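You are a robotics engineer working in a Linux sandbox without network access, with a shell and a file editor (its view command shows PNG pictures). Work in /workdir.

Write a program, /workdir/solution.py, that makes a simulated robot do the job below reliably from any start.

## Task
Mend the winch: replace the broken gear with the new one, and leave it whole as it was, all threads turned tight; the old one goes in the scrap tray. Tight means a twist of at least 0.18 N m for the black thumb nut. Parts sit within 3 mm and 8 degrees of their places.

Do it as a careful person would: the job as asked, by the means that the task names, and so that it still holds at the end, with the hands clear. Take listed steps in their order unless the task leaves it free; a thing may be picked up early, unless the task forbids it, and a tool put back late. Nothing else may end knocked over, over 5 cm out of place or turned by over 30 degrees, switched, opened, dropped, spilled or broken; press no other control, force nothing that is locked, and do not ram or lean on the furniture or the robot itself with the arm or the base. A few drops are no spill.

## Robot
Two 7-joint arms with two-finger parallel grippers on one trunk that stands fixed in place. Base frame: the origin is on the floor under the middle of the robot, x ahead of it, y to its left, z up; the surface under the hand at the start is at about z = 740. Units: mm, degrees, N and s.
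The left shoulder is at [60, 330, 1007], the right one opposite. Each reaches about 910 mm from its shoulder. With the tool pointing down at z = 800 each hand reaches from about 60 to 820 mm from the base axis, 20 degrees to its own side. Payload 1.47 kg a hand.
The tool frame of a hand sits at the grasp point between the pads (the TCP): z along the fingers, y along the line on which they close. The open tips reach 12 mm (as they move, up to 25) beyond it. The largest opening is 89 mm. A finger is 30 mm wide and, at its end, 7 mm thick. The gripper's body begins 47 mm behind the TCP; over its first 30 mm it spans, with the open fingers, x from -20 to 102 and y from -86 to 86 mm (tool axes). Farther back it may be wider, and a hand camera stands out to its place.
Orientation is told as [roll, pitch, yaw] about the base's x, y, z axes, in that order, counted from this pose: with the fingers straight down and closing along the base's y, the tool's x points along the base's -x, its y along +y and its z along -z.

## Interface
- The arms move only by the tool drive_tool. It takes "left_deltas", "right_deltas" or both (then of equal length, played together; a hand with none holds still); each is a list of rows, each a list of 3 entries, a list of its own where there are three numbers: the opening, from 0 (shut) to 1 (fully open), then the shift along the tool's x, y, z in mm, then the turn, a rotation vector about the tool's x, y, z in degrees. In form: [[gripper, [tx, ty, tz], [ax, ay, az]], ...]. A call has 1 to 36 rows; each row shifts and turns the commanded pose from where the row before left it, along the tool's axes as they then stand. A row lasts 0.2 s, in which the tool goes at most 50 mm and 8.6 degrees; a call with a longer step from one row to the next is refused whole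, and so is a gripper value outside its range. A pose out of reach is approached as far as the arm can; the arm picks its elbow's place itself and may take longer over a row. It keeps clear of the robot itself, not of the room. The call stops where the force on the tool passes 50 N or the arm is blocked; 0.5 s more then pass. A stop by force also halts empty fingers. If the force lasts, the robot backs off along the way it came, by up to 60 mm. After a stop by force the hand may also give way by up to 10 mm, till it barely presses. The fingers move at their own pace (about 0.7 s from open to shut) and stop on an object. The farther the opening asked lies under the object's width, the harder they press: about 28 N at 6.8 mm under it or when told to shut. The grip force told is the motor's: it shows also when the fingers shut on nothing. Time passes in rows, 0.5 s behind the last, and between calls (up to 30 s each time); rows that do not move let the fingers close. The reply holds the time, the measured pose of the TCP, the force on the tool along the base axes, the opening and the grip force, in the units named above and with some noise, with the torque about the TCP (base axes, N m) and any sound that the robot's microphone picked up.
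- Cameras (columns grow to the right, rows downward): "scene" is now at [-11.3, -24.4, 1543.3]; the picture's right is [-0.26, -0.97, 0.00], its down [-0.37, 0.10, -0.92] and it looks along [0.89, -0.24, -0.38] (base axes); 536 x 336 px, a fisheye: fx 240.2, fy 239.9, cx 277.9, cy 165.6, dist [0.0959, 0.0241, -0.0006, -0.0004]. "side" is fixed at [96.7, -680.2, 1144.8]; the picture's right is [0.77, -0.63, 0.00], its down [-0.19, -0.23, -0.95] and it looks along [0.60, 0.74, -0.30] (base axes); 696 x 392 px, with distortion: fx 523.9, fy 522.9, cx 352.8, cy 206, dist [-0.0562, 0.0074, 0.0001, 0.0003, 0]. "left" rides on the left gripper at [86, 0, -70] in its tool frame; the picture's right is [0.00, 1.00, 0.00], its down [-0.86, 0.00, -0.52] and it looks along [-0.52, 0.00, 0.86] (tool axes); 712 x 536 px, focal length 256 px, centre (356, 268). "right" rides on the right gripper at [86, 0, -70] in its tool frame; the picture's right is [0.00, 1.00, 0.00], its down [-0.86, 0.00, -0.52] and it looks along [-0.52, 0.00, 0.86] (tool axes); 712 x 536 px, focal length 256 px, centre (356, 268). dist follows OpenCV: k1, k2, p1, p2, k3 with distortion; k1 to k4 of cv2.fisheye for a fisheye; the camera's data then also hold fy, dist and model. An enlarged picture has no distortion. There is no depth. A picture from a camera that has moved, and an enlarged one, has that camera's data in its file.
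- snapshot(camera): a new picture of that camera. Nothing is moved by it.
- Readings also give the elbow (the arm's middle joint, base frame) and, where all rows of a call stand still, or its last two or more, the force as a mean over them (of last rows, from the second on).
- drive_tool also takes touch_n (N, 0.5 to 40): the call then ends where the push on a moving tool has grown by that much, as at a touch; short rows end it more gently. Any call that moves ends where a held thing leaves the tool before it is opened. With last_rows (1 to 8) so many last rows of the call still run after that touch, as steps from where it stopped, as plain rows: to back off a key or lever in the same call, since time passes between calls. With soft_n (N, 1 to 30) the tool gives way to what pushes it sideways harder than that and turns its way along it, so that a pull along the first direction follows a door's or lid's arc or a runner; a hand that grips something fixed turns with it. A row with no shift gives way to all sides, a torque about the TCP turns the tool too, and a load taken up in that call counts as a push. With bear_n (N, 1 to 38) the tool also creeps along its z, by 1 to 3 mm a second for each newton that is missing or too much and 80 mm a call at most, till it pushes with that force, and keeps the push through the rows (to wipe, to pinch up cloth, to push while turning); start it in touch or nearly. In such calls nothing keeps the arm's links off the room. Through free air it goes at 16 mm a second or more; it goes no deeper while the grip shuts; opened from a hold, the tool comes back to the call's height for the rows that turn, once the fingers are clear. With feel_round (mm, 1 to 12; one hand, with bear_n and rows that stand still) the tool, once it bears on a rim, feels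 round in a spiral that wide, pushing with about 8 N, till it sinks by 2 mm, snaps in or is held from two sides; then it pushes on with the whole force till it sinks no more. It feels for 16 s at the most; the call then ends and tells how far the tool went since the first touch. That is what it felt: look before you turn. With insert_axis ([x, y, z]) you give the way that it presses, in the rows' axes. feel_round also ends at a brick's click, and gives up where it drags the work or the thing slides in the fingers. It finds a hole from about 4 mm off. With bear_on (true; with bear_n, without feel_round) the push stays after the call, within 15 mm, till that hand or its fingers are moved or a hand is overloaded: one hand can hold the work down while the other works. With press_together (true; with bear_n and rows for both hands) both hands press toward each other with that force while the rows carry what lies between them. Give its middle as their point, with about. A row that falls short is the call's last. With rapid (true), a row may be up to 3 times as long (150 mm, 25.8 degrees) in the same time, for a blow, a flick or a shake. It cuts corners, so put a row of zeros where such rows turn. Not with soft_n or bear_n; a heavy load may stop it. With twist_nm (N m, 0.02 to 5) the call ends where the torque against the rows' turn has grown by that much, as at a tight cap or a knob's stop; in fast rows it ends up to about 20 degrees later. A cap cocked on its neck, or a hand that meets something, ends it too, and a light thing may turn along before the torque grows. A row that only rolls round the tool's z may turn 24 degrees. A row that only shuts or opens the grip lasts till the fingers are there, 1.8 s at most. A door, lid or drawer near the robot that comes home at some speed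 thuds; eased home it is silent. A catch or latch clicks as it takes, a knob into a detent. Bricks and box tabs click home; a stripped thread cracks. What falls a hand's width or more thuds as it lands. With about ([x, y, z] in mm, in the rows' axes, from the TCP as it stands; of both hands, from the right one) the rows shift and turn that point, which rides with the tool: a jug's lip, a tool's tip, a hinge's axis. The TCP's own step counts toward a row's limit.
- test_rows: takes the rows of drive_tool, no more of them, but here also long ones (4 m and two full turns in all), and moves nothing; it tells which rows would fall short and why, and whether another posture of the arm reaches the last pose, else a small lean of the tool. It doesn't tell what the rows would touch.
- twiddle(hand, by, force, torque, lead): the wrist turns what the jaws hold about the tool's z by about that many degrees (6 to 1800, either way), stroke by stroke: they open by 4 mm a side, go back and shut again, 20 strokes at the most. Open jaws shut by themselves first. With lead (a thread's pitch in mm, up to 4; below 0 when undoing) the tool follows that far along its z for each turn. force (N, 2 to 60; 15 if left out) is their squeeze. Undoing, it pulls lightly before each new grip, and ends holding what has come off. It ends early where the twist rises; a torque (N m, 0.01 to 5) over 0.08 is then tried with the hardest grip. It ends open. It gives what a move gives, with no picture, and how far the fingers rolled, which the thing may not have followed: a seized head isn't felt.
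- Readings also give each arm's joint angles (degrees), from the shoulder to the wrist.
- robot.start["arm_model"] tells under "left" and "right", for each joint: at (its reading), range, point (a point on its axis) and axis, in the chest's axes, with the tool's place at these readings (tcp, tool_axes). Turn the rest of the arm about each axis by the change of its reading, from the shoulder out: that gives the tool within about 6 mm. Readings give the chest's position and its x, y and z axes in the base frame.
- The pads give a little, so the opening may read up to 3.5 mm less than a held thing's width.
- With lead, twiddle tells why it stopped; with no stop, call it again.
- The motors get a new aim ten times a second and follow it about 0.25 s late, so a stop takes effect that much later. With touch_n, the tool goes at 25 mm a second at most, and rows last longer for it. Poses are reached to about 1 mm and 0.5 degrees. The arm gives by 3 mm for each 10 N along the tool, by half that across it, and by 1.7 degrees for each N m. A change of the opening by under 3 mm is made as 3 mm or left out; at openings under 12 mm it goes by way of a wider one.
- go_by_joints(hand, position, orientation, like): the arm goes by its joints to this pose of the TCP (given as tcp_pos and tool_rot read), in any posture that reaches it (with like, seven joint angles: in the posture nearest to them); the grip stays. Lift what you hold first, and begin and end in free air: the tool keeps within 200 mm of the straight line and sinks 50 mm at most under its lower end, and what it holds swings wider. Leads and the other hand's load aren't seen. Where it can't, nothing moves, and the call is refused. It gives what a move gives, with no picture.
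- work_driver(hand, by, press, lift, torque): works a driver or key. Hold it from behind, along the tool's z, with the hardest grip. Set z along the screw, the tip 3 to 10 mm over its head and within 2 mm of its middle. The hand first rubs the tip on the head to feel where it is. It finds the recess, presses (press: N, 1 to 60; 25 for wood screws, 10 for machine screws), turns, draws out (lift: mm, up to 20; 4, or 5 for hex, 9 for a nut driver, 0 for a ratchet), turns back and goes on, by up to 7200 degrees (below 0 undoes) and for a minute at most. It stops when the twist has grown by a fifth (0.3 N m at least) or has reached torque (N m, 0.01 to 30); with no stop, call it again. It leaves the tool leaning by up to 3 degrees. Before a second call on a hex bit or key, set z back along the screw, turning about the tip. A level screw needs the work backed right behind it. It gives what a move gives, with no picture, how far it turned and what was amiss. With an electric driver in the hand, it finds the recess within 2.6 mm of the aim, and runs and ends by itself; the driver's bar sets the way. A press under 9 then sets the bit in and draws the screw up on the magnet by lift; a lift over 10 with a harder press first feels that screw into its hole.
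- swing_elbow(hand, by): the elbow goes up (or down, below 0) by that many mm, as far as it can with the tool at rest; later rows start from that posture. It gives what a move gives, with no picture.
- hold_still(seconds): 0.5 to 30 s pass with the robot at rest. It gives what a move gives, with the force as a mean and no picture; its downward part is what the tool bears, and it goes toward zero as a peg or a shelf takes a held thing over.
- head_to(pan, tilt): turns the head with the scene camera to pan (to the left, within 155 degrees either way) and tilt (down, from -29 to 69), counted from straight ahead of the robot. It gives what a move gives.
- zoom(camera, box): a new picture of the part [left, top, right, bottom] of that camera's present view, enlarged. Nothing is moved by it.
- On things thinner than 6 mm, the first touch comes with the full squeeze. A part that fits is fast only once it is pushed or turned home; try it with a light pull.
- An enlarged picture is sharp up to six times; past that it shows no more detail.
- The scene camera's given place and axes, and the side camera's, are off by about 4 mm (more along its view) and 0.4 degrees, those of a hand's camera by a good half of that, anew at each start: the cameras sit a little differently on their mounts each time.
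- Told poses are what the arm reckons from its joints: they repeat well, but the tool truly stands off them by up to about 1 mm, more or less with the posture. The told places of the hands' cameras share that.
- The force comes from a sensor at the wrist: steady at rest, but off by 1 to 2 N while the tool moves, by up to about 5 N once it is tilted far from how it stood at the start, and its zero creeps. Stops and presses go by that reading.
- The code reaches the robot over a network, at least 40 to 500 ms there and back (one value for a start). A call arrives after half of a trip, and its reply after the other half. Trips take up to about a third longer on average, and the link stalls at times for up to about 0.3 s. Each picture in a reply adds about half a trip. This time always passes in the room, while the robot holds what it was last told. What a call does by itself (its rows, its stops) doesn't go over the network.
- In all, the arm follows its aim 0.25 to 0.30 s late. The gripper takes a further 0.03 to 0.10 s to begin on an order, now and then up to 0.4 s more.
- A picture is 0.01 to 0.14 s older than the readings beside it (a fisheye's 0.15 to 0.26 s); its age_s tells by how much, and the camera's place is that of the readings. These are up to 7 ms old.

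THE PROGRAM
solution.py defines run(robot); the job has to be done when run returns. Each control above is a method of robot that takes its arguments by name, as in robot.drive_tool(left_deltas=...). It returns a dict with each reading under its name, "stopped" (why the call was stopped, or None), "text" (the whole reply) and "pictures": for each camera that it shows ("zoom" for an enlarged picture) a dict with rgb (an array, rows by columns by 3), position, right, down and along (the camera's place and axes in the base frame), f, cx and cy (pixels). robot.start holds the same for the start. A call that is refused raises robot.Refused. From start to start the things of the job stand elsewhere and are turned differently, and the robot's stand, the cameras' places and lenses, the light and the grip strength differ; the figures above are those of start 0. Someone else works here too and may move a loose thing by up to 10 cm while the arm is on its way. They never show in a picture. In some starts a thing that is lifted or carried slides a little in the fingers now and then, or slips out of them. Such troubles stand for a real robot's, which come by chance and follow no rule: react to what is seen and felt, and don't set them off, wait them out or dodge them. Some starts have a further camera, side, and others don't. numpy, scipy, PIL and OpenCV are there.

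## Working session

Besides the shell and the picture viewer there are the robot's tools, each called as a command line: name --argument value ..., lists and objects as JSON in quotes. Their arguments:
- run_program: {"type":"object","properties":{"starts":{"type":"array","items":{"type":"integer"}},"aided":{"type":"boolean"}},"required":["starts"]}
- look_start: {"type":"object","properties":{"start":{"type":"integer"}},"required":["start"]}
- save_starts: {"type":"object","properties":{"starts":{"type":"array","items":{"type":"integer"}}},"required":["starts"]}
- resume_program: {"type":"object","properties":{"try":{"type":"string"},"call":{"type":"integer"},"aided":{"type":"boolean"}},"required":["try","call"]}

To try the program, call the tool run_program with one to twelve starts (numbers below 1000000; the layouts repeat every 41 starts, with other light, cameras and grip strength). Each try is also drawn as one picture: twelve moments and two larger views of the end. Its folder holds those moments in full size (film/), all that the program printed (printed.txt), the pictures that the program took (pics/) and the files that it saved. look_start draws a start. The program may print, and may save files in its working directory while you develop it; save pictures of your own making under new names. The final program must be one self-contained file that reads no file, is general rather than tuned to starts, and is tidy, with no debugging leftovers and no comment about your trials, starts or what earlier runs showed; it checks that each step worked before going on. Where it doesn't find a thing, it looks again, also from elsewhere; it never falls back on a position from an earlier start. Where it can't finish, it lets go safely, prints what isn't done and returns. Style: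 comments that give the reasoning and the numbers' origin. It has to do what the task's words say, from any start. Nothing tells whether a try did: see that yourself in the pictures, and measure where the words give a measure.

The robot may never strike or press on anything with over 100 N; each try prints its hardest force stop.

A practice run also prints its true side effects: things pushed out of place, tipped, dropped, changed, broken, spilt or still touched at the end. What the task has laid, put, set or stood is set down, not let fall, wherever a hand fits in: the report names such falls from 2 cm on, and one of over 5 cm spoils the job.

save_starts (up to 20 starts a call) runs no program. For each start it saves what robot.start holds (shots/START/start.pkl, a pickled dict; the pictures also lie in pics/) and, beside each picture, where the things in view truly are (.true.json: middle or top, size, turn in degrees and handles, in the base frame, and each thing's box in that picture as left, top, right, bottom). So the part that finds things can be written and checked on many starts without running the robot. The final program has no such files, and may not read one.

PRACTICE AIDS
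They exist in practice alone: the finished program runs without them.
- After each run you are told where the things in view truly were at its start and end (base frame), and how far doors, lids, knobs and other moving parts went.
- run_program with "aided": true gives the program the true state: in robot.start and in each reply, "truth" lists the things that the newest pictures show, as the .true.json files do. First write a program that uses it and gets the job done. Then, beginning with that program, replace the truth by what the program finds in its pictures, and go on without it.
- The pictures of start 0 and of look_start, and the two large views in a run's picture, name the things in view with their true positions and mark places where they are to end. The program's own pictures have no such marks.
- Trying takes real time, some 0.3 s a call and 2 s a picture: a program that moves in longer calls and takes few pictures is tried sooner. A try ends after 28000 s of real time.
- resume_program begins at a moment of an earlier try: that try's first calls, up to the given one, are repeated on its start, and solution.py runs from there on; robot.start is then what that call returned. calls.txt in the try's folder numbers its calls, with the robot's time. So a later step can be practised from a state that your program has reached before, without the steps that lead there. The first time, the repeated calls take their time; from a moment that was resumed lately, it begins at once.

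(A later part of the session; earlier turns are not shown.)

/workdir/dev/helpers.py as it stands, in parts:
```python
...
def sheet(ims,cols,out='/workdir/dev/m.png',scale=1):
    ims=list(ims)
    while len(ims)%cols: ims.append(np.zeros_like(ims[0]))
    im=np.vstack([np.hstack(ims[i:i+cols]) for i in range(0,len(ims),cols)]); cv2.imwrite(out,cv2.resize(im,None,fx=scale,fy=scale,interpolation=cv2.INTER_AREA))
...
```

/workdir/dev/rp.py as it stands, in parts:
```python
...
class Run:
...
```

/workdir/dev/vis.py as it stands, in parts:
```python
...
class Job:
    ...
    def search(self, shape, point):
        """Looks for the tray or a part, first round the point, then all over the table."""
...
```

```bash
cd /workdir && for s in 2 13 26 27; do echo "=== $s"; grep -v "see_anywhere.* share 0\.[0-4]" runs/014_start$s/log.txt | grep -v "snapshot\|zoom\|FIT board" | grep -B5 -A14 '!!!' | sed 's/ F \[.*Tz \S*//; s/ q7.*el \[[^]]*\]//; s/moved \[[^]]*\]//' | cut -c1-190; done; grep -h "   mesh" runs/014_start*/log.txt | awk '{printf "%s ",$3}'
```

```text
=== 2
 274.3    #165 l drive 3 {'touch_n': 8.0} [366.5, 167.6, 765.4] [0.2, 0.0, 89.7] w 42.1 
 275.4    #166 l drive 1  [366.5, 167.7, 765.3] [0.2, 0.0, 89.7] w 28.1 
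 275.4 > put_on left
 275.4 > carry left winch
 277.9    #167 l drive 13 {'touch_n': 12} [366.7, 167.9, 804.9] [0.1, 0.0, 89.7] w 0.0 ['stopped in row 11 (left hand): the held thing left the tool; the commanded pose is now the measured o
 277.9 !!! carry Mishap('the bridge plate has left the fingers')
 277.9 > let_go
 278.9    #168 l drive 1  [366.7, 167.9, 804.8] [0.1, 0.0, 89.7] w 12.1 
 281.3    #169 l drive 9 {'touch_n': 20} [366.4, 167.9, 829.9] [0.1, 0.0, 89.7] w 12.1 
 282.5    #170 l drive 3  [366.3, 168.6, 885.0] [0.1, 0.1, 89.7] w 12.1 
 282.5 > search bridge plate [366.7 167.9 884.9]
 282.5 > park right
 285.4    #171 l drive 11  [366.8, 168.2, 900.5] [0.0, -0.1, 12.2] w 12.1 
 285.4 > park right
 288.1    #173 l drive 10  [366.7, 167.9, 898.7] [0.1, 0.1, 82.1] w 12.1 
 288.1 > see_anywhere bridge plate ['.', '.']
 288.1   FIT see_anywhere red bridge plate n 1 share 1.00 [364.97 180.69 740.  ] yaw -1.2 tilt 0.0  TRUE [365.0, 168.0, 743.0] yaw -91.0 tilt 0 z [740.0, 746.0]
 288.1   FIT see_anywhere red bridge plate n 1 share 1.00 [365.04 180.83 739.74] yaw -1.3 tilt 0.5  TRUE [365.0, 168.0, 743.0] yaw -91.0 tilt 0 z [740.0, 746.0]
 288.1   FIT see_anywhere red bridge plate n 1 share 1.00 [364.97 180.69 740.  ] yaw -1.2 tilt 0.0  TRUE [365.0, 168.0, 743.0] yaw -91.0 tilt 0 z [740.0, 746.0]
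 288.1   FIT see_anywhere red bridge plate n 1 share 1.00 [365.05 180.83 739.74] yaw -1.3 tilt 0.6  TRUE [365.0, 168.0, 743.0] yaw -91.0 tilt 0 z [740.0, 746.0]
=== 13
 156.2 > carry left table
 158.1    #75 l drive 5 {'touch_n': 12} [695.6, 100.7, 851.7] [0.1, -0.2, -99.9] w 24.0 
 158.1 > park right
 159.7    #76 l swing 0 {'by': 200} [695.6, 100.3, 851.8] [0.1, -0.2, -99.9] w 24.0 
 166.5    #77 l drive 36  [534.4, -8.3, 820.3] [-0.2, -0.1, 73.0] w 0.0 ['stopped in row 30 (left hand): the held thing left the tool; the commanded pose is now the measured one']
 166.5 !!! carry Mishap('the thumb nut has left the fingers')
 166.5 > let_go
 167.8    #78 l drive 1  [534.3, -8.7, 820.4] [-0.2, -0.1, 73.0] w 12.0 
 170.4    #79 l drive 9 {'touch_n': 20} [534.3, -8.4, 845.4] [-0.2, -0.1, 73.0] w 12.0 
 171.8    #80 l drive 3  [534.5, -7.7, 900.2] [-0.2, -0.1, 73.1] w 12.0 
 171.8 > search thumb nut [534.4  -8.3 900.3]
 171.8 > park right
 174.7    #81 l drive 10  [534.7, -8.1, 900.5] [0.1, -0.2, 4.6] w 12.0 
 176.0    #82 l swing 0 {'by': 200} [533.8, -8.5, 900.6] [0.0, -0.1, 4.5] w 12.0 
 176.0 > park right
 179.3    #84 l drive 10  [534.7, -8.6, 900.0] [0.1, 0.1, 74.4] w 12.0 
 179.3 > see_anywhere thumb nut ['.', '.']
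 179.3   FIT see_anywhere black thumb nut n 1 share 1.00 [538.89   1.5  740.  ] yaw -84.8 tilt 0.0  TRUE [539.0, 1.0, 746.0] yaw -23.0 tilt 0 z [740.0, 753.0]
 179.3   FIT see_anywhere black thumb nut n 1 share 1.00 [538.77   1.39 740.51] yaw -84.9 tilt 0.0  TRUE [539.0, 1.0, 746.0] yaw -23.0 tilt 0 z [740.0, 753.0]
 179.3   FIT see_anywhere black thumb nut n 1 share 1.00 [538.89   1.47 740.  ] yaw -15.1 tilt 0.0  TRUE [539.0, 1.0, 746.0] yaw -23.0 tilt 0 z [740.0, 753.0]
--
 197.1 > set_down left table
 197.1 > carry left table
 199.9    #96 l drive 10 {'touch_n': 12} [695.9, 87.0, 851.4] [0.1, 0.2, 89.9] w 28.1 
 199.9 > park right
 201.8    #97 l drive 18  [584.8, 87.4, 851.9] [-0.3, 0.2, 90.0] w 0.0 ['stopped in row 6 (left hand): the held thing left the tool; the commanded pose is now the measured one']
 201.8 !!! carry Mishap('the bridge plate has left the fingers')
 201.8 > let_go
 203.1    #98 l drive 1  [584.7, 87.6, 852.3] [-0.1, 0.2, 90.0] w 12.0 
 205.7    #99 l drive 9 {'touch_n': 20} [584.6, 87.4, 876.9] [-0.1, 0.2, 90.0] w 12.0 
 207.2    #100 l drive 3  [584.3, 86.9, 932.5] [-0.1, 0.2, 89.9] w 12.0 
 207.2 > search bridge plate [584.8  87.4 931.9]
 207.2 > park right
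 210.2    #101 l drive 11  [584.0, 87.6, 900.1] [0.0, 0.0, 15.2] w 12.0 
 210.2 > park right
 213.6    #103 l drive 10  [585.1, 86.8, 900.2] [0.0, 0.2, 85.2] w 12.0 
 213.6 > see_anywhere bridge plate ['.', '.']
 213.6   FIT see_anywhere red bridge plate n 1 share 0.99 [580.2  100.35 740.  ] yaw 8.9 tilt 0.0  TRUE [582.0, 88.0, 743.0] yaw -81.0 tilt 180 z [740.0, 746.0]
 213.6   FIT see_anywhere red bridge plate n 1 share 0.98 [580.11 100.46 740.29] yaw 8.8 tilt 0.6  TRUE [582.0, 88.0, 743.0] yaw -81.0 tilt 180 z [740.0, 746.0]
 213.6   FIT see_anywhere red bridge plate n 1 share 0.99 [580.2  100.35 740.  ] yaw 8.9 tilt 0.0  TRUE [582.0, 88.0, 743.0] yaw -81.0 tilt 180 z [740.0, 746.0]
 213.6   FIT see_anywhere red bridge plate n 1 share 0.98 [580.11 100.47 740.29] yaw 8.8 tilt 0.7  TRUE [582.0, 88.0, 743.0] yaw -81.0 tilt 180 z [740.0, 746.0]
--
 312.9 > put_on left
 312.9 > carry left winch
 316.4    #162 l drive 13 {'touch_n': 12} [522.0, 199.7, 816.7] [0.0, 0.2, 25.6] w 19.9 
 316.4 > park right
 318.3    #163 l drive 16  [557.5, 141.6, 842.3] [0.0, 0.2, 60.9] w 0.0 ['stopped in row 6 (left hand): the held thing left the tool; the commanded pose is now the measured one']
 318.3 !!! carry Mishap('the new gear has left the fingers')
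 318.3 > let_go
 319.6    #164 l drive 1  [557.5, 141.3, 842.4] [-0.1, 0.2, 60.9] w 12.0 
 322.2    #165 l drive 9 {'touch_n': 20} [557.4, 141.7, 867.3] [-0.1, 0.2, 60.9] w 12.0 
 323.7    #166 l drive 3  [557.6, 141.6, 923.6] [-0.2, 0.2, 60.9] w 12.0 
 323.7 > search new gear [557.5 141.6 922.3]
 323.7 > park right
 325.9    #167 l drive 7  [557.3, 141.6, 899.7] [0.1, 0.2, 19.1] w 12.0 
 325.9 > park right
 329.2    #169 l drive 10  [557.9, 141.4, 900.5] [-0.2, 0.0, 89.5] w 12.0 
 329.2 > see_anywhere new gear ['.', '.']
 329.2   FIT see_anywhere new gear n 1 share 0.87 [542.52 164.59 740.  ] yaw -67.5 tilt 0.0  TRUE [542.0, 165.0, 751.0] yaw -13.0 tilt 0 z [740.0, 762.0]
 329.2   FIT see_anywhere new gear n 1 share 0.86 [542.49 164.42 740.51] yaw -67.6 tilt 0.5  TRUE [542.0, 165.0, 751.0] yaw -13.0 tilt 0 z [740.0, 762.0]
 329.2   FIT see_anywhere new gear n 1 share 0.87 [542.52 164.59 740.  ] yaw 4.5 tilt 0.0  TRUE [542.0, 165.0, 751.0] yaw -13.0 tilt 0 z [740.0, 762.0]
 329.2   FIT see_anywhere new gear n 1 share 0.86 [542.49 164.41 740.48] yaw 4.5 tilt 0.5  TRUE [542.0, 165.0, 751.0] yaw -13.0 tilt 0 z [740.0, 762.0]
=== 26
 176.3 > set_down left table
 176.3 > carry left table
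 179.1    #93 l drive 10 {'touch_n': 12} [645.0, -12.8, 850.6] [-0.4, 0.1, 90.0] w 28.1 
 179.1 > park right
 181.9    #94 l drive 14  [486.1, 41.9, 849.5] [-0.4, 0.2, 90.0] w 0.0 ['stopped in row 11 (left hand): the held thing left the tool; the commanded pose is now the measured one']
 181.9 !!! carry Mishap('the bridge plate has left the fingers')
 181.9 > let_go
 183.0    #95 l drive 1  [486.4, 41.8, 849.6] [-0.4, 0.1, 90.0] w 12.2 
 185.7    #96 l drive 9 {'touch_n': 20} [486.2, 42.1, 874.7] [-0.4, 0.1, 90.0] w 12.2 
 187.0    #97 l drive 3  [486.3, 41.9, 930.3] [-0.4, 0.2, 90.0] w 12.2 
 187.0 > search bridge plate [486.1  41.9 929.5]
 187.0 > park right
 190.2    #98 l drive 12  [486.0, 42.0, 899.9] [-0.1, 0.1, 5.8] w 12.2 
 190.2 > park right
 193.3    #100 l drive 10  [486.0, 41.9, 900.4] [0.0, 0.1, 76.1] w 12.2 
 193.3 > see_anywhere bridge plate ['.', '.']
 193.3   FIT see_anywhere red bridge plate n 1 share 1.00 [512.37  29.97 740.  ] yaw -3.7 tilt 0.0  TRUE [511.0, 17.0, 743.0] yaw -94.0 tilt 0 z [740.0, 746.0]
 193.3   FIT see_anywhere red bridge plate n 1 share 1.00 [512.26  29.77 740.23] yaw -3.5 tilt 0.7  TRUE [511.0, 17.0, 743.0] yaw -94.0 tilt 0 z [740.0, 746.0]
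 193.3   FIT see_anywhere red bridge plate n 1 share 1.00 [512.35  29.96 740.  ] yaw -3.7 tilt 0.0  TRUE [511.0, 17.0, 743.0] yaw -94.0 tilt 0 z [740.0, 746.0]
 193.3   FIT see_anywhere red bridge plate n 1 share 1.00 [512.27  29.76 740.21] yaw -3.5 tilt 0.8  TRUE [511.0, 17.0, 743.0] yaw -94.0 tilt 0 z [740.0, 746.0]
=== 27
 145.1 > set_down left table
 145.1 > carry left table
 146.8    #74 l drive 5 {'touch_n': 12} [696.3, 50.3, 853.1] [0.0, -0.3, -103.7] w 24.1 
 146.8 > park right
 151.5    #75 l drive 36  [553.9, -15.2, 833.6] [0.2, -0.1, 143.7] w 0.0 ['stopped in row 21 (left hand): the held thing left the tool; the commanded pose is now the measured one']
 151.5 !!! carry Mishap('the thumb nut has left the fingers')
 151.5 > let_go
 152.6    #76 l drive 1  [553.7, -15.5, 833.8] [0.2, -0.1, 143.7] w 11.9 
 155.0    #77 l drive 9 {'touch_n': 20} [554.2, -15.3, 859.3] [0.2, -0.1, 143.7] w 11.9 
 156.3    #78 l drive 3  [554.2, -14.8, 914.0] [0.2, 0.0, 143.8] w 11.9 
 156.3 > search thumb nut [553.9 -15.2 913.6]
 156.3 > park right
 160.8    #79 l drive 19  [554.0, -15.0, 899.6] [0.1, -0.1, 5.3] w 11.9 
 160.8 > park right
 163.6    #81 l drive 10  [554.5, -14.9, 899.1] [0.1, 0.1, 74.7] w 11.9 
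 163.6 > see_anywhere thumb nut ['.', '.']
 163.6   FIT see_anywhere black thumb nut n 1 share 1.00 [556.37  -7.99 740.  ] yaw -85.5 tilt 0.0  TRUE [556.0, -7.0, 746.0] yaw 46.0 tilt 0 z [740.0, 753.0]
 163.6   FIT see_anywhere black thumb nut n 1 share 1.00 [556.43  -8.03 739.85] yaw -85.8 tilt 0.4  TRUE [556.0, -7.0, 746.0] yaw 46.0 tilt 0 z [740.0, 753.0]
 163.6   FIT see_anywhere black thumb nut n 1 share 1.00 [556.38  -8.01 740.  ] yaw -14.1 tilt 0.0  TRUE [556.0, -7.0, 746.0] yaw 46.0 tilt 0 z [740.0, 753.0]
 163.6   FIT see_anywhere black thumb nut n 1 share 1.00 [556.44  -7.96 739.73] yaw -14.5 tilt 0.2  TRUE [556.0, -7.0, 746.0] yaw 46.0 tilt 0 z [740.0, 753.0]
-0.00 0.00 0.01 0.02 -0.28 -0.02 0.01 -0.03 -0.02 0.00 0.08 -0.05 -0.06 -0.06 -0.02 -0.27 -0.08 0.04 0.05 -0.02 0.08 0.02 0.18 0.03 
```

```bash
cd /workdir/dev && grep -n "see_again red" ../runs/014_start13/log.txt | cut -c1-60,150-260; grep -n -B2 "see_again red" ../runs/014_start13/log.txt | grep zoom | tr '\n' ' '; grep -n -A1 "zoom" ../runs/014_start13/log.txt | grep -B1 "FIT board" | grep zoom | awk '{printf "%s ",$3}'; python3 - <<'EOF'
from rp import *
r=Run('014_start13')
import re
ns=[]
for i,l in enumerate(r.lines):
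    if 'see_again red' in l:
        for k in (1,2):
            m=re.search(r'#(\d+) zoom',r.lines[i-k])
            if m: ns.append(int(m[1]))
print(ns)
sheet([cv2.imread(r.pic[n][0]) for n in (ns[0],ns[2],ns[4],ns[-2])],2)
EOF
```

```text
317: 188.2   FIT see_again red bridge plate n 1 share 0.99 [[696.0, 87.0, 799.0] yaw -90.0 tilt 0 z [796.0, 802.0]
323: 193.4   FIT see_again red bridge plate n 1 share 0.99 [[696.0, 87.0, 799.0] yaw -90.0 tilt 0 z [796.0, 802.0]
377: 217.4   FIT see_again red bridge plate n 1 share 1.00 [582.0, 88.0, 743.0] yaw -81.0 tilt 180 z [740.0, 746.0]
382: 222.4   FIT see_again red bridge plate n 1 share 1.00 [582.0, 88.0, 743.0] yaw -81.0 tilt 180 z [740.0, 746.0]
407: 247.9   FIT see_again red bridge plate n 1 share 1.00 [[417.0, 7.0, 743.0] yaw -90.0 tilt 180 z [740.0, 746.0]
588: 379.9   FIT see_again red bridge plate n 1 share 1.00 [, 7.0, 743.0] yaw -90.0 tilt 180 z [740.0, 746.0]
593: 384.9   FIT see_again red bridge plate n 1 share 1.00 [[417.0, 7.0, 743.0] yaw -90.0 tilt 180 z [740.0, 746.0]
627: 410.3   FIT see_again red bridge plate n 1 share 1.00 [696.0, 87.0, 799.0] yaw -90.0 tilt 180 z [796.0, 802.0]
750: 574.3   FIT see_again red bridge plate n 1 share 0.81 [696.0, 87.0, 799.0] yaw -90.0 tilt 180 z [796.0, 802.0]
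315- 188.2    #89 zoom left 321- 193.4    #93 zoom left 376- 217.4    #108 zoom left 381- 222.4    #112 zoom left 406- 247.9    #126 zoom left 587- 379.9    #201 zoom left 592- 384.9    #205 zoom left 625- 410.3    #221 zoom left #22 #26 #89 #93 #132 #136 #184 #187 #197 #211 #214 #221 #236 #239 #251 #255 #259 #303 [89, 93, 108, 112, 126, 201, 205, 221]
```

View /workdir/dev/m.png

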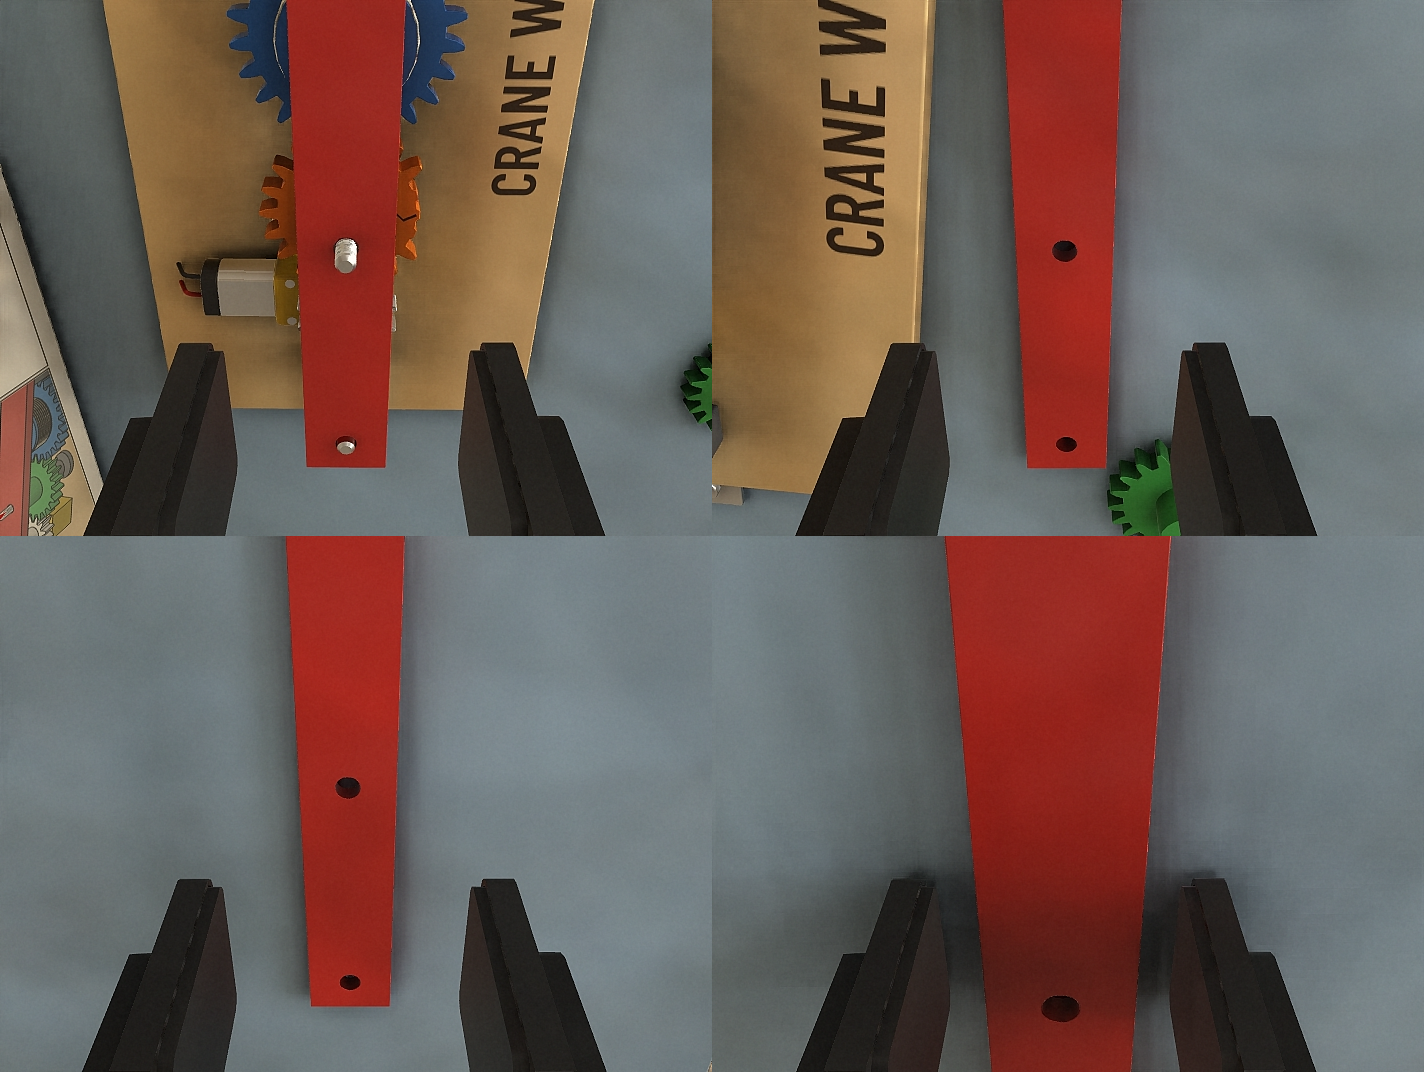

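run_program --starts '[4,6,7,10,11,12,14,15,17,20,21,24]' --aided true

```text
start 4: the program ran to its end; ended at 912 s after 524 calls; force stops 0; side effects: none; picture: runs/015_start4/film.png
truly, at the start (base frame, mm): motor pinion middle [646.0, 41.0, 784.0], turned -90.0 degrees; winch drum middle [646.0, -55.0, 784.0], turned -90.0 degrees; new gear middle [626.0, 308.0, 751.0], turned -71.0 degrees; red bridge plate middle [646.0, -13.0, 799.0], turned -90.0 degrees; black thumb nut middle [646.0, 0.0, 808.0], turned -90.0 degrees; broken gear middle [648.0, 0.0, 784.0], turned -90.0 degrees; scrap top [626.0, -290.0, 744.0], turned -90.0 degrees; scrap tray middle [626.0, -290.0, 755.0], turned -90.0 degrees
truly, at the end (base frame, mm): motor pinion middle [646.0, 41.0, 784.0], turned -90.0 degrees; winch drum middle [646.0, -55.0, 784.0], turned -90.0 degrees; new gear middle [646.0, 0.0, 784.0], turned -19.0 degrees; red bridge plate middle [646.0, -13.0, 799.0], turned -90.0 degrees; black thumb nut middle [646.0, 0.0, 808.0], turned 94.0 degrees; broken gear middle [627.0, -290.0, 755.0], turned -40.0 degrees; scrap top [626.0, -290.0, 744.0], turned -90.0 degrees; scrap tray middle [626.0, -290.0, 755.0], turned -90.0 degrees
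Done: find the winch, the new gear and the scrap tray.
Trying again: the thumb nut has left the fingers.
Done: take the thumb nut off.
Done: take the bridge plate off.
Done: put the broken gear in the scrap tray.
Done: fit the new gear.
Trying again: the bridge plate has left the fingers.
Trying again: the bridge plate has left the fingers.
Done: put the bridge plate back.
Trying again: the thumb nut has left the fingers.
Trying again: the thumb nut has left the fingers.
Trying again: the thumb nut isn't where it was.
Trying again: the thumb nut doesn't go onto the stud.
Trying again: the thumb nut doesn't go onto the stud.
Trying again: the thumb nut has left the fingers.
Done: put the thumb nut back.
Done: turn the thumb nut tight.
Done: take the hands clear.
robot time 912.4

start 6: the program ran to its end; ended at 465 s after 273 calls; force stops 0; side effects: none; picture: runs/015_start6/film.png
truly, at the start (base frame, mm): motor pinion middle [646.0, 41.0, 784.0], turned -90.0 degrees; winch drum middle [646.0, -55.0, 784.0], turned -90.0 degrees; new gear middle [475.0, 156.0, 751.0], turned -152.0 degrees; red bridge plate middle [646.0, -13.0, 799.0], turned -90.0 degrees; black thumb nut middle [646.0, 0.0, 808.0], turned -90.0 degrees; broken gear middle [648.0, 0.0, 784.0], turned -90.0 degrees; scrap top [626.0, -290.0, 744.0], turned -90.0 degrees; scrap tray middle [626.0, -290.0, 755.0], turned -90.0 degrees
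truly, at the end (base frame, mm): motor pinion middle [646.0, 41.0, 784.0], turned -90.0 degrees; winch drum middle [646.0, -55.0, 784.0], turned -90.0 degrees; new gear middle [646.0, 0.0, 784.0], turned -89.0 degrees; red bridge plate middle [646.0, -13.0, 799.0], turned -90.0 degrees; black thumb nut middle [646.0, 0.0, 808.0], turned 106.0 degrees; broken gear middle [627.0, -290.0, 755.0], turned -38.0 degrees; scrap top [626.0, -290.0, 744.0], turned -90.0 degrees; scrap tray middle [626.0, -290.0, 755.0], turned -90.0 degrees
Done: find the winch, the new gear and the scrap tray.
Done: take the thumb nut off.
Done: take the bridge plate off.
Done: put the broken gear in the scrap tray.
Done: fit the new gear.
Done: put the bridge plate back.
Trying again: the thumb nut isn't where it was.
Done: put the thumb nut back.
Done: turn the thumb nut tight.
Done: take the hands clear.
robot time 464.6

start 7: the program ran to its end; ended at 485 s after 263 calls; force stops 0; side effects: none; picture: runs/015_start7/film.png
truly, at the start (base frame, mm): motor pinion middle [646.0, -9.0, 784.0], turned -90.0 degrees; winch drum middle [646.0, -105.0, 784.0], turned -90.0 degrees; new gear middle [494.0, 227.0, 751.0], turned 100.0 degrees; red bridge plate middle [646.0, -63.0, 799.0], turned -90.0 degrees; black thumb nut middle [646.0, -50.0, 808.0], turned -90.0 degrees; broken gear middle [648.0, -50.0, 784.0], turned -90.0 degrees; scrap top [626.0, -340.0, 744.0], turned -90.0 degrees; scrap tray middle [626.0, -340.0, 755.0], turned -90.0 degrees
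truly, at the end (base frame, mm): motor pinion middle [646.0, -9.0, 784.0], turned -90.0 degrees; winch drum middle [646.0, -105.0, 784.0], turned -90.0 degrees; new gear middle [646.0, -50.0, 784.0], turned 162.0 degrees; red bridge plate middle [646.0, -63.0, 799.0], turned -90.0 degrees; black thumb nut middle [646.0, -50.0, 808.0], turned 108.0 degrees; broken gear middle [628.0, -340.0, 755.0], turned -38.0 degrees; scrap top [626.0, -340.0, 744.0], turned -90.0 degrees; scrap tray middle [626.0, -340.0, 755.0], turned -90.0 degrees
Done: find the winch, the new gear and the scrap tray.
Done: take the thumb nut off.
Done: take the bridge plate off.
Done: put the broken gear in the scrap tray.
Done: fit the new gear.
Done: put the bridge plate back.
Done: put the thumb nut back.
Done: turn the thumb nut tight.
Done: take the hands clear.
robot time 484.9

start 10: the program ran to its end; ended at 444 s after 262 calls; force stops 0; side effects: none; picture: runs/015_start10/film.png
truly, at the start (base frame, mm): motor pinion middle [646.0, 41.0, 784.0], turned -90.0 degrees; winch drum middle [646.0, -55.0, 784.0], turned -90.0 degrees; new gear middle [701.0, 189.0, 751.0], turned 100.0 degrees; red bridge plate middle [646.0, -13.0, 799.0], turned -90.0 degrees; black thumb nut middle [646.0, 0.0, 808.0], turned -90.0 degrees; broken gear middle [648.0, 0.0, 784.0], turned -90.0 degrees; scrap top [626.0, -290.0, 744.0], turned -90.0 degrees; scrap tray middle [626.0, -290.0, 755.0], turned -90.0 degrees
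truly, at the end (base frame, mm): motor pinion middle [646.0, 41.0, 784.0], turned -90.0 degrees; winch drum middle [646.0, -55.0, 784.0], turned -90.0 degrees; new gear middle [646.0, 0.0, 784.0], turned 162.0 degrees; red bridge plate middle [646.0, -13.0, 799.0], turned -90.0 degrees; black thumb nut middle [646.0, 0.0, 808.0], turned 120.0 degrees; broken gear middle [629.0, -290.0, 755.0], turned -40.0 degrees; scrap top [626.0, -290.0, 744.0], turned -90.0 degrees; scrap tray middle [626.0, -290.0, 755.0], turned -90.0 degrees
Done: find the winch, the new gear and the scrap tray.
Done: take the thumb nut off.
Done: take the bridge plate off.
Done: put the broken gear in the scrap tray.
Done: fit the new gear.
Done: put the bridge plate back.
Done: put the thumb nut back.
Done: turn the thumb nut tight.
Done: take the hands clear.
robot time 443.8

start 11: the program ran to its end; ended at 492 s after 262 calls; force stops 0; side effects: none; picture: runs/015_start11/film.png
truly, at the start (base frame, mm): motor pinion middle [696.0, 90.0, 784.0], turned -90.0 degrees; winch drum middle [696.0, -5.0, 784.0], turned -90.0 degrees; new gear middle [483.0, 157.0, 751.0], turned 158.0 degrees; red bridge plate middle [696.0, 37.0, 799.0], turned -90.0 degrees; black thumb nut middle [696.0, 50.0, 808.0], turned -90.0 degrees; broken gear middle [698.0, 50.0, 784.0], turned -90.0 degrees; scrap top [676.0, -240.0, 744.0], turned -90.0 degrees; scrap tray middle [676.0, -240.0, 755.0], turned -90.0 degrees
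truly, at the end (base frame, mm): motor pinion middle [696.0, 90.0, 784.0], turned -90.0 degrees; winch drum middle [696.0, -5.0, 784.0], turned -90.0 degrees; new gear middle [696.0, 50.0, 784.0], turned -144.0 degrees; red bridge plate middle [696.0, 37.0, 799.0], turned -90.0 degrees; black thumb nut middle [696.0, 50.0, 808.0], turned 108.0 degrees; broken gear middle [677.0, -239.0, 755.0], turned -20.0 degrees; scrap top [676.0, -240.0, 744.0], turned -90.0 degrees; scrap tray middle [676.0, -240.0, 755.0], turned -90.0 degrees
Done: find the winch, the new gear and the scrap tray.
Done: take the thumb nut off.
Done: take the bridge plate off.
Done: put the broken gear in the scrap tray.
Done: fit the new gear.
Done: put the bridge plate back.
Done: put the thumb nut back.
Done: turn the thumb nut tight.
Done: take the hands clear.
robot time 491.6

start 12: the program ran to its end; ended at 633 s after 338 calls; force stops 0; side effects: none; picture: runs/015_start12/film.png
truly, at the start (base frame, mm): motor pinion middle [646.0, -9.0, 784.0], turned -90.0 degrees; winch drum middle [646.0, -105.0, 784.0], turned -90.0 degrees; new gear middle [602.0, 259.0, 751.0], turned 87.0 degrees; red bridge plate middle [646.0, -63.0, 799.0], turned -90.0 degrees; black thumb nut middle [646.0, -50.0, 808.0], turned -90.0 degrees; broken gear middle [648.0, -50.0, 784.0], turned -90.0 degrees; scrap top [626.0, -340.0, 744.0], turned -90.0 degrees; scrap tray middle [626.0, -340.0, 755.0], turned -90.0 degrees
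truly, at the end (base frame, mm): motor pinion middle [646.0, -9.0, 784.0], turned -90.0 degrees; winch drum middle [646.0, -105.0, 784.0], turned -90.0 degrees; new gear middle [646.0, -50.0, 784.0], turned 90.0 degrees; red bridge plate middle [646.0, -62.0, 799.0], turned -90.0 degrees; black thumb nut middle [646.0, -50.0, 808.0], turned 103.0 degrees; broken gear middle [627.0, -338.0, 755.0], turned -38.0 degrees; scrap top [626.0, -340.0, 744.0], turned -90.0 degrees; scrap tray middle [626.0, -340.0, 755.0], turned -90.0 degrees
Done: find the winch, the new gear and the scrap tray.
Done: take the thumb nut off.
Trying again: the bridge plate has left the fingers.
Trying again: the bridge plate has left the fingers.
Done: take the bridge plate off.
Done: put the broken gear in the scrap tray.
Trying again: the new gear has left the fingers.
Done: fit the new gear.
Trying again: the bridge plate has left the fingers.
Done: put the bridge plate back.
Done: put the thumb nut back.
Done: turn the thumb nut tight.
Done: take the hands clear.
robot time 632.7

start 14: the program ran to its end; ended at 489 s after 275 calls; force stops 0; side effects: none; picture: runs/015_start14/film.png
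truly, at the start (base frame, mm): motor pinion middle [646.0, -9.0, 784.0], turned -90.0 degrees; winch drum middle [646.0, -105.0, 784.0], turned -90.0 degrees; new gear middle [453.0, 22.0, 751.0], turned 142.0 degrees; red bridge plate middle [646.0, -63.0, 799.0], turned -90.0 degrees; black thumb nut middle [646.0, -50.0, 808.0], turned -90.0 degrees; broken gear middle [648.0, -50.0, 784.0], turned -90.0 degrees; scrap top [626.0, -340.0, 744.0], turned -90.0 degrees; scrap tray middle [626.0, -340.0, 755.0], turned -90.0 degrees
truly, at the end (base frame, mm): motor pinion middle [646.0, -9.0, 784.0], turned -90.0 degrees; winch drum middle [646.0, -105.0, 784.0], turned -90.0 degrees; new gear middle [646.0, -50.0, 784.0], turned 54.0 degrees; red bridge plate middle [646.0, -62.0, 799.0], turned -90.0 degrees; black thumb nut middle [646.0, -50.0, 808.0], turned 105.0 degrees; broken gear middle [629.0, -339.0, 755.0], turned -40.0 degrees; scrap top [626.0, -340.0, 744.0], turned -90.0 degrees; scrap tray middle [626.0, -340.0, 755.0], turned -90.0 degrees
Done: find the winch, the new gear and the scrap tray.
Done: take the thumb nut off.
Done: take the bridge plate off.
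Done: put the broken gear in the scrap tray.
Done: fit the new gear.
Trying again: the fingers met something on their way to the bridge plate.
Done: put the bridge plate back.
Done: put the thumb nut back.
Done: turn the thumb nut tight.
Done: take the hands clear.
robot time 489.3

start 15: the program ran to its end; ended at 503 s after 283 calls; force stops 0; side effects: none; picture: runs/015_start15/film.png
truly, at the start (base frame, mm): motor pinion middle [596.0, 91.0, 784.0], turned -90.0 degrees; winch drum middle [596.0, -5.0, 784.0], turned -90.0 degrees; new gear middle [584.0, 296.0, 751.0], turned -104.0 degrees; red bridge plate middle [596.0, 37.0, 799.0], turned -90.0 degrees; black thumb nut middle [596.0, 50.0, 808.0], turned -90.0 degrees; broken gear middle [598.0, 50.0, 784.0], turned -90.0 degrees; scrap top [576.0, -240.0, 744.0], turned -90.0 degrees; scrap tray middle [576.0, -240.0, 755.0], turned -90.0 degrees
truly, at the end (base frame, mm): motor pinion middle [596.0, 91.0, 784.0], turned -90.0 degrees; winch drum middle [596.0, -5.0, 784.0], turned -90.0 degrees; new gear middle [596.0, 50.0, 784.0], turned -55.0 degrees; red bridge plate middle [595.0, 37.0, 799.0], turned -90.0 degrees; black thumb nut middle [596.0, 50.0, 808.0], turned -127.0 degrees; broken gear middle [579.0, -238.0, 755.0], turned -88.0 degrees; scrap top [576.0, -240.0, 744.0], turned -90.0 degrees; scrap tray middle [576.0, -240.0, 755.0], turned -90.0 degrees
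Done: find the winch, the new gear and the scrap tray.
Done: take the thumb nut off.
Done: take the bridge plate off.
Trying again: the broken gear has left the fingers.
Done: put the broken gear in the scrap tray.
Done: fit the new gear.
Done: put the bridge plate back.
Done: put the thumb nut back.
Done: turn the thumb nut tight.
Done: take the hands clear.
robot time 503.2

start 17: the program ran to its end; ended at 501 s after 260 calls; force stops 0; side effects: none; picture: runs/015_start17/film.png
truly, at the start (base frame, mm): motor pinion middle [596.0, -9.0, 784.0], turned -90.0 degrees; winch drum middle [596.0, -105.0, 784.0], turned -90.0 degrees; new gear middle [400.0, 54.0, 751.0], turned 16.0 degrees; red bridge plate middle [596.0, -63.0, 799.0], turned -90.0 degrees; black thumb nut middle [596.0, -50.0, 808.0], turned -90.0 degrees; broken gear middle [598.0, -50.0, 784.0], turned -90.0 degrees; scrap top [576.0, -340.0, 744.0], turned -90.0 degrees; scrap tray middle [576.0, -340.0, 755.0], turned -90.0 degrees; winch leaflet middle [846.0, 62.0, 873.0], turned -82.0 degrees
truly, at the end (base frame, mm): motor pinion middle [596.0, -9.0, 784.0], turned -90.0 degrees; winch drum middle [596.0, -105.0, 784.0], turned -90.0 degrees; new gear middle [596.0, -50.0, 784.0], turned 108.0 degrees; red bridge plate middle [596.0, -62.0, 799.0], turned -90.0 degrees; black thumb nut middle [596.0, -50.0, 808.0], turned 100.0 degrees; broken gear middle [578.0, -339.0, 755.0], turned -50.0 degrees; scrap top [576.0, -340.0, 744.0], turned -90.0 degrees; scrap tray middle [576.0, -340.0, 755.0], turned -90.0 degrees
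Done: find the winch, the new gear and the scrap tray.
Done: take the thumb nut off.
Done: take the bridge plate off.
Done: put the broken gear in the scrap tray.
Done: fit the new gear.
Done: put the bridge plate back.
Done: put the thumb nut back.
Done: turn the thumb nut tight.
Done: take the hands clear.
robot time 500.5

start 20: the program ran to its end; ended at 498 s after 288 calls; force stops 0; side effects: none; picture: runs/015_start20/film.png
truly, at the start (base frame, mm): motor pinion middle [596.0, -9.0, 784.0], turned -90.0 degrees; winch drum middle [596.0, -105.0, 784.0], turned -90.0 degrees; new gear middle [616.0, 182.0, 751.0], turned 143.0 degrees; red bridge plate middle [596.0, -63.0, 799.0], turned -90.0 degrees; black thumb nut middle [596.0, -50.0, 808.0], turned -90.0 degrees; broken gear middle [598.0, -50.0, 784.0], turned -90.0 degrees; scrap top [576.0, -340.0, 744.0], turned -90.0 degrees; scrap tray middle [576.0, -340.0, 755.0], turned -90.0 degrees
truly, at the end (base frame, mm): motor pinion middle [596.0, -9.0, 784.0], turned -90.0 degrees; winch drum middle [596.0, -105.0, 784.0], turned -90.0 degrees; new gear middle [596.0, -50.0, 784.0], turned -144.0 degrees; red bridge plate middle [596.0, -62.0, 799.0], turned -90.0 degrees; black thumb nut middle [596.0, -50.0, 808.0], turned 131.0 degrees; broken gear middle [579.0, -339.0, 755.0], turned -46.0 degrees; scrap top [576.0, -340.0, 744.0], turned -90.0 degrees; scrap tray middle [576.0, -340.0, 755.0], turned -90.0 degrees
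Done: find the winch, the new gear and the scrap tray.
Trying again: the thumb nut isn't where it was.
Done: take the thumb nut off.
Done: take the bridge plate off.
Done: put the broken gear in the scrap tray.
Trying again: the new gear isn't where it was.
Done: fit the new gear.
Done: put the bridge plate back.
Done: put the thumb nut back.
Done: turn the thumb nut tight.
Done: take the hands clear.
robot time 498.2

start 21: the program ran to its end; ended at 461 s after 261 calls; force stops 0; side effects: none; picture: runs/015_start21/film.png
truly, at the start (base frame, mm): motor pinion middle [596.0, -9.0, 784.0], turned -90.0 degrees; winch drum middle [596.0, -105.0, 784.0], turned -90.0 degrees; new gear middle [434.0, -13.0, 751.0], turned -172.0 degrees; red bridge plate middle [596.0, -63.0, 799.0], turned -90.0 degrees; black thumb nut middle [596.0, -50.0, 808.0], turned -90.0 degrees; broken gear middle [598.0, -50.0, 784.0], turned -90.0 degrees; scrap top [576.0, -340.0, 744.0], turned -90.0 degrees; scrap tray middle [576.0, -340.0, 755.0], turned -90.0 degrees
truly, at the end (base frame, mm): motor pinion middle [596.0, -9.0, 784.0], turned -90.0 degrees; winch drum middle [596.0, -105.0, 784.0], turned -90.0 degrees; new gear middle [596.0, -50.0, 784.0], turned 108.0 degrees; red bridge plate middle [596.0, -62.0, 799.0], turned -90.0 degrees; black thumb nut middle [596.0, -50.0, 808.0], turned 120.0 degrees; broken gear middle [578.0, -339.0, 755.0], turned -48.0 degrees; scrap top [576.0, -340.0, 744.0], turned -90.0 degrees; scrap tray middle [576.0, -340.0, 755.0], turned -90.0 degrees
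Done: find the winch, the new gear and the scrap tray.
Done: take the thumb nut off.
Done: take the bridge plate off.
Done: put the broken gear in the scrap tray.
Done: fit the new gear.
Done: put the bridge plate back.
Done: put the thumb nut back.
Done: turn the thumb nut tight.
Done: take the hands clear.
robot time 460.5

start 24: the program ran to its end; ended at 575 s after 277 calls; force stops 0; side effects: none; picture: runs/015_start24/film.png
truly, at the start (base frame, mm): motor pinion middle [596.0, 41.0, 784.0], turned -90.0 degrees; winch drum middle [596.0, -55.0, 784.0], turned -90.0 degrees; new gear middle [565.0, 256.0, 751.0], turned -165.0 degrees; red bridge plate middle [596.0, -13.0, 799.0], turned -90.0 degrees; black thumb nut middle [596.0, 0.0, 808.0], turned -90.0 degrees; broken gear middle [598.0, 0.0, 784.0], turned -90.0 degrees; scrap top [576.0, -290.0, 744.0], turned -90.0 degrees; scrap tray middle [576.0, -290.0, 755.0], turned -90.0 degrees
truly, at the end (base frame, mm): motor pinion middle [596.0, 41.0, 784.0], turned -90.0 degrees; winch drum middle [596.0, -55.0, 784.0], turned -90.0 degrees; new gear middle [596.0, 0.0, 784.0], turned -54.0 degrees; red bridge plate middle [596.0, -12.0, 799.0], turned -90.0 degrees; black thumb nut middle [596.0, 0.0, 808.0], turned -124.0 degrees; broken gear middle [578.0, -288.0, 755.0], turned -37.0 degrees; scrap top [576.0, -290.0, 744.0], turned -90.0 degrees; scrap tray middle [576.0, -290.0, 755.0], turned -90.0 degrees
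Done: find the winch, the new gear and the scrap tray.
Done: take the thumb nut off.
Done: take the bridge plate off.
Done: put the broken gear in the scrap tray.
Trying again: the new gear has left the fingers.
Done: fit the new gear.
Done: put the bridge plate back.
Done: put the thumb nut back.
Done: turn the thumb nut tight.
Done: take the hands clear.
robot time 574.4
```

```bash
cd /workdir && python3 dev/stats.py 015; cat > dev/ctx.sh <<'EOF'
#!/bin/bash
# ctx.sh run before after
grep -v "see_anywhere.* share 0\.[0-4]" /workdir/runs/$1/log.txt | grep -v "snapshot\|zoom\|FIT board\|> park" | awk '/FIT see_anywhere/{n++; if(n>2) next} !/FIT see_anywhere/{n=0} {print}' | grep -B$2 -A$3 '!!!' | sed 's/ Tz \S*//; s/ q7.*el \[[^]]*\]//; s/; the commanded.*//' | cut -c1-${4:-215}
EOF
chmod +x dev/ctx.sh; dev/ctx.sh 015_start14 6 3;  dev/ctx.sh 015_start20 8 18 | head -32
```

```text
015_start4 thumb nut winch 570.0 < start_thread False cpu 0.0
015_start4 thumb nut winch 593.1 < start_thread False cpu 0.0
015_start4 thumb nut winch 616.5 < start_thread False cpu 0.0
015_start4 thumb nut winch 681.2 < start_thread False cpu 0.0
015_start4 thumb nut winch 705.0 < start_thread False cpu 0.0
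015_start4 thumb nut winch 728.9 < start_thread False cpu 0.0
('line_up', 'black thumb nut') 51 median 0.97 0.71(015/11) 0.71(015/20) 0.72(015/11) 0.75(015/4)
('line_up', 'broken gear') 12 median 0.84 0.68(015/4) 0.72(015/15) 0.75(015/20) 0.82(015/21)
('line_up', 'new gear') 24 median 0.96 0.88(015/12) 0.89(015/12) 0.91(015/15) 0.93(015/15)
('line_up', 'red bridge plate') 36 median 0.98 0.78(015/4) 0.78(015/4) 0.85(015/4) 0.93(015/15)
('see_again', 'black thumb nut') 127 median 0.94 0.00(015/4) 0.00(015/6) 0.29(015/20) 0.41(015/6)
('see_again', 'broken gear') 38 median 0.63 0.46(015/20) 0.48(015/20) 0.53(015/6) 0.54(015/21)
('see_again', 'new gear') 42 median 0.86 0.00(015/20) 0.74(015/21) 0.74(015/24) 0.75(015/14)
('see_again', 'red bridge plate') 95 median 0.98 0.79(015/11) 0.79(015/21) 0.81(015/6) 0.86(015/10)
('see_leaflet', 'leaflet') 12 median 0.89 0.67(015/11) 0.72(015/21) 0.78(015/20) 0.80(015/12)
('see_mesh', 'motor pinion') 24 median 0.00 0.00(015/10) 0.00(015/10) 0.00(015/11) 0.00(015/11)
('see_mesh', 'winch drum') 24 median 0.93 0.08(015/21) 0.10(015/14) 0.14(015/12) 0.17(015/12)
('see_on_table', 'new gear') 24 median 0.83 0.59(015/11) 0.59(015/11) 0.76(015/17) 0.77(015/17)
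('see_on_table', 'scrap tray') 158 median 0.82 0.45(015/12) 0.45(015/14) 0.46(015/20) 0.46(015/24)
('see_winch', 'board') 245 median 0.79 0.48(015/20) 0.49(015/20) 0.50(015/24) 0.53(015/24)
('survey', 'board') 12 median 0.81 0.59(015/14) 0.60(015/11) 0.65(015/24) 0.71(015/20)
thumb nut table [-3.3, -0.5, -0.2, 0.0, 0.1, 0.1, 0.2, 0.3, 0.4, 0.4, 0.4, 0.8]
bridge plate table [-1.1, -0.5, -0.4, -0.4, -0.4, -0.4, -0.4, -0.3, -0.3, -0.2, -0.1, 0.2]
broken gear tray [0.2, 0.4, 0.4, 0.5, 0.5, 0.6, 0.6, 0.7, 0.7, 0.8, 0.8, 1.0]
new gear winch [-1.0, -0.5, -0.5, -0.4, -0.3, -0.3, -0.2, -0.2, 0.1, 0.1, 0.2, 0.3, 25.0, 25.5, 25.5, 25.8, 26.1]
bridge plate winch [-1.0, -1.0, -0.8, -0.6, -0.6, -0.5, -0.5, -0.5, -0.4, -0.4, -0.3, -0.1]
thumb nut winch [-4.5, -3.8, -3.8, -3.7, -3.6, -3.1, -3.0, -1.0, -0.7, -0.4, -0.3, -0.3, -0.1, -0.1, -0.0, -0.0, -0.0, 0.1, 0.5, 0.7]
['strokes: 2', 'stopped: the twist at the wrist rose to the torque asked for'] 12
('feel_round', 'new gear winch') 5
left elbow ymax [458, 399, 418, 428, 393, 361, 388, 370, 424, 378, 387, 372]
 273.5 > approach right bridge plate [ 365.8  -182.56  765.67] yaw 89.7 tilt 180.0
 275.6    #156 r drive 1  [646.6, -49.6, 887.5] [-0.1, -0.5, -90.6] F [-0.7, 0.4, -0.2] w 41.6 
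 278.9    #157 r drive 13  [367.1, -182.7, 844.6] [0.0, 0.1, -90.1] F [0.0, 0.7, 0.0] w 41.6 
 278.9   FIT see_again red bridge plate n 1 share 1.00 [ 366.09 -169.82  740.  ] yaw -0.2 tilt 0.0 moved [ 0.23 -0.06  0.    0.    0.    0.02] TRUE [366.0, -183.0, 743.0] yaw -90.0 tilt 0 z [740.0, 746.0]
 281.0    #160 r drive 3  [366.5, -183.5, 791.5] [0.2, -0.1, -90.1] F [-0.2, 0.1, -0.1] w 41.6 
 283.5    #161 r drive 9 {'touch_n': 8.0} [367.9, -183.0, 769.6] [0.2, -0.1, -90.1] F [-0.4, 0.1, 0.1] w 41.6 ['stopped in row 9 (right hand): TOUCH
 283.5 !!! approach Mishap('the fingers met something on their way to the bridge plate')
 283.5 > let_go
 284.4    #162 r drive 1  [368.0, -183.1, 769.7] [0.2, -0.1, -90.1] F [-0.5, 0.1, 0.0] w 41.6 
 287.0    #163 r drive 9 {'touch_n': 20} [367.6, -183.4, 795.0] [0.2, -0.1, -90.1] F [-0.5, 0.1, 0.0] w 41.6 
  27.5 < plan ['right', '[596.84 -50.65 829.56] yaw 89.9 tilt 180.0'] cpu 0.2
  27.5 > approach right thumb nut [596.84 -50.65 829.56] yaw 89.9 tilt 180.0
  30.0    #17 r drive 1  [565.1, -63.0, 900.2] [-0.1, 0.2, -122.2] F [0.1, 0.1, 0.1] w 37.5 
  32.0    #18 r drive 6  [596.4, -50.7, 910.1] [0.0, 0.1, -90.0] F [-0.1, 0.1, 0.1] w 37.5 
  32.0   FIT see_again black thumb nut n 1 share 0.72 [596.52 -50.07 802.52] yaw -0.1 tilt 0.0 moved [0.   0.   0.52 0.   0.   0.  ] TRUE [596.0, -50.0, 808.0] yaw -90.0 tilt 0 z [802.0, 815.0]
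  33.7    #21 r drive 3  [596.7, -51.0, 854.2] [0.0, 0.1, -90.0] F [0.2, 0.1, 0.4] w 37.5 
  36.2    #22 r drive 9 {'touch_n': 8.0} [596.9, -50.7, 829.7] [0.0, 0.1, -90.0] F [0.2, -0.1, 0.0] w 37.5 
  36.2   FIT see_again black thumb nut n 1 share 0.29 [596.52 -50.07 802.85] yaw -0.1 tilt 0.0 moved [0.   0.   0.32 0.   0.   0.  ] TRUE [596.0, -50.0, 808.0] yaw -90.0 tilt 0 z [802.0, 815.0]
  36.2 !!! approach Mishap("the thumb nut isn't where it was")
  36.2 > let_go
  37.6    #25 r drive 1  [596.9, -50.6, 829.8] [0.0, 0.1, -90.0] F [0.1, 0.0, 0.3] w 37.5 
  40.1    #26 r drive 9 {'touch_n': 20} [596.4, -50.0, 854.7] [0.0, 0.1, -90.0] F [-0.1, 0.1, 0.0] w 37.5 
  41.4    #27 r drive 3  [597.0, -50.5, 910.9] [0.1, 0.1, -90.0] F [-0.3, 0.3, 0.1] w 37.5 
  41.4 > search thumb nut [596.52 -50.07 802.52]
  44.3    #28 r drive 11  [596.0, -49.2, 899.5] [-0.1, -0.2, -12.4] F [0.1, 0.0, -0.1] w 37.5 
  47.2    #30 r drive 10  [596.2, -50.9, 900.0] [0.0, 0.0, -82.4] F [0.2, 0.3, -0.1] w 37.5 
  47.2 > see_anywhere thumb nut ['.', '.']
  47.2   FIT see_anywhere black thumb nut n 1 share 0.84 [597.41 -50.85 801.62] yaw 84.4 tilt 2.2 moved [-17.55   3.54  28.62   0.58  -2.08  -0.82] TRUE [596.0, -50.0, 808.0] yaw -90.0 tilt 0 z [802.0, 815.0]
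  47.2   FIT see_anywhere black thumb nut n 1 share 0.85 [597.59 -50.93 801.48] yaw 9.1 tilt 3.2 moved [-2.63 15.22 28.48  0.28 -3.24  1.47] TRUE [596.0, -50.0, 808.0] yaw -90.0 tilt 0 z [802.0, 815.0]
  47.2 < see_anywhere True cpu 3.6
  47.2 > move thumb nut table
  47.2 > plan ['left', 'right'] thumb nut table
  47.2 < plan ['right', '[596.61 -50.35 830.25] yaw 160.0 tilt 180.0'] cpu 0.2
  47.2 > approach right thumb nut [596.61 -50.35 830.25] yaw 160.0 tilt 180.0
  52.2    #32 r drive 1  [595.9, -50.7, 899.9] [0.0, 0.0, -82.3] F [0.1, 0.1, -0.1] w 37.5 
  54.7    #33 r drive 9  [595.7, -50.9, 909.8] [0.1, 0.1, -20.0] F [0.2, 0.1, -0.2] w 37.5 
  54.7   FIT see_again black thumb nut n 1 share 0.93 [596.66 -50.62 803.16] yaw -0.0 tilt 0.0 moved [0.   0.   0.47 0.   0.   0.  ] TRUE [596.0, -50.0, 808.0] yaw -90.0 tilt 0 z [802.0, 815.0]
--
 246.0    #144 l drive 1  [479.5, 349.6, 1130.7] [0.2, 0.0, 42.7] F [-0.2, 0.2, 0.8] w 31.5 
 249.3    #145 r drive 13  [478.9, -350.4, 1129.9] [0.2, -0.2, -42.9] F [-0.2, -0.2, 0.4] w 32.1 
 253.2    #146 l drive 16  [616.1, 182.3, 854.7] [0.1, -0.1, 25.8] F [-0.6, 0.3, 0.4] w 31.5 
 254.3    #147 l swing 0 {'by': 200} [615.9, 181.9, 855.2] [0.1, -0.1, 25.8] F [-0.5, 0.0, 0.3] w 31.5 
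```

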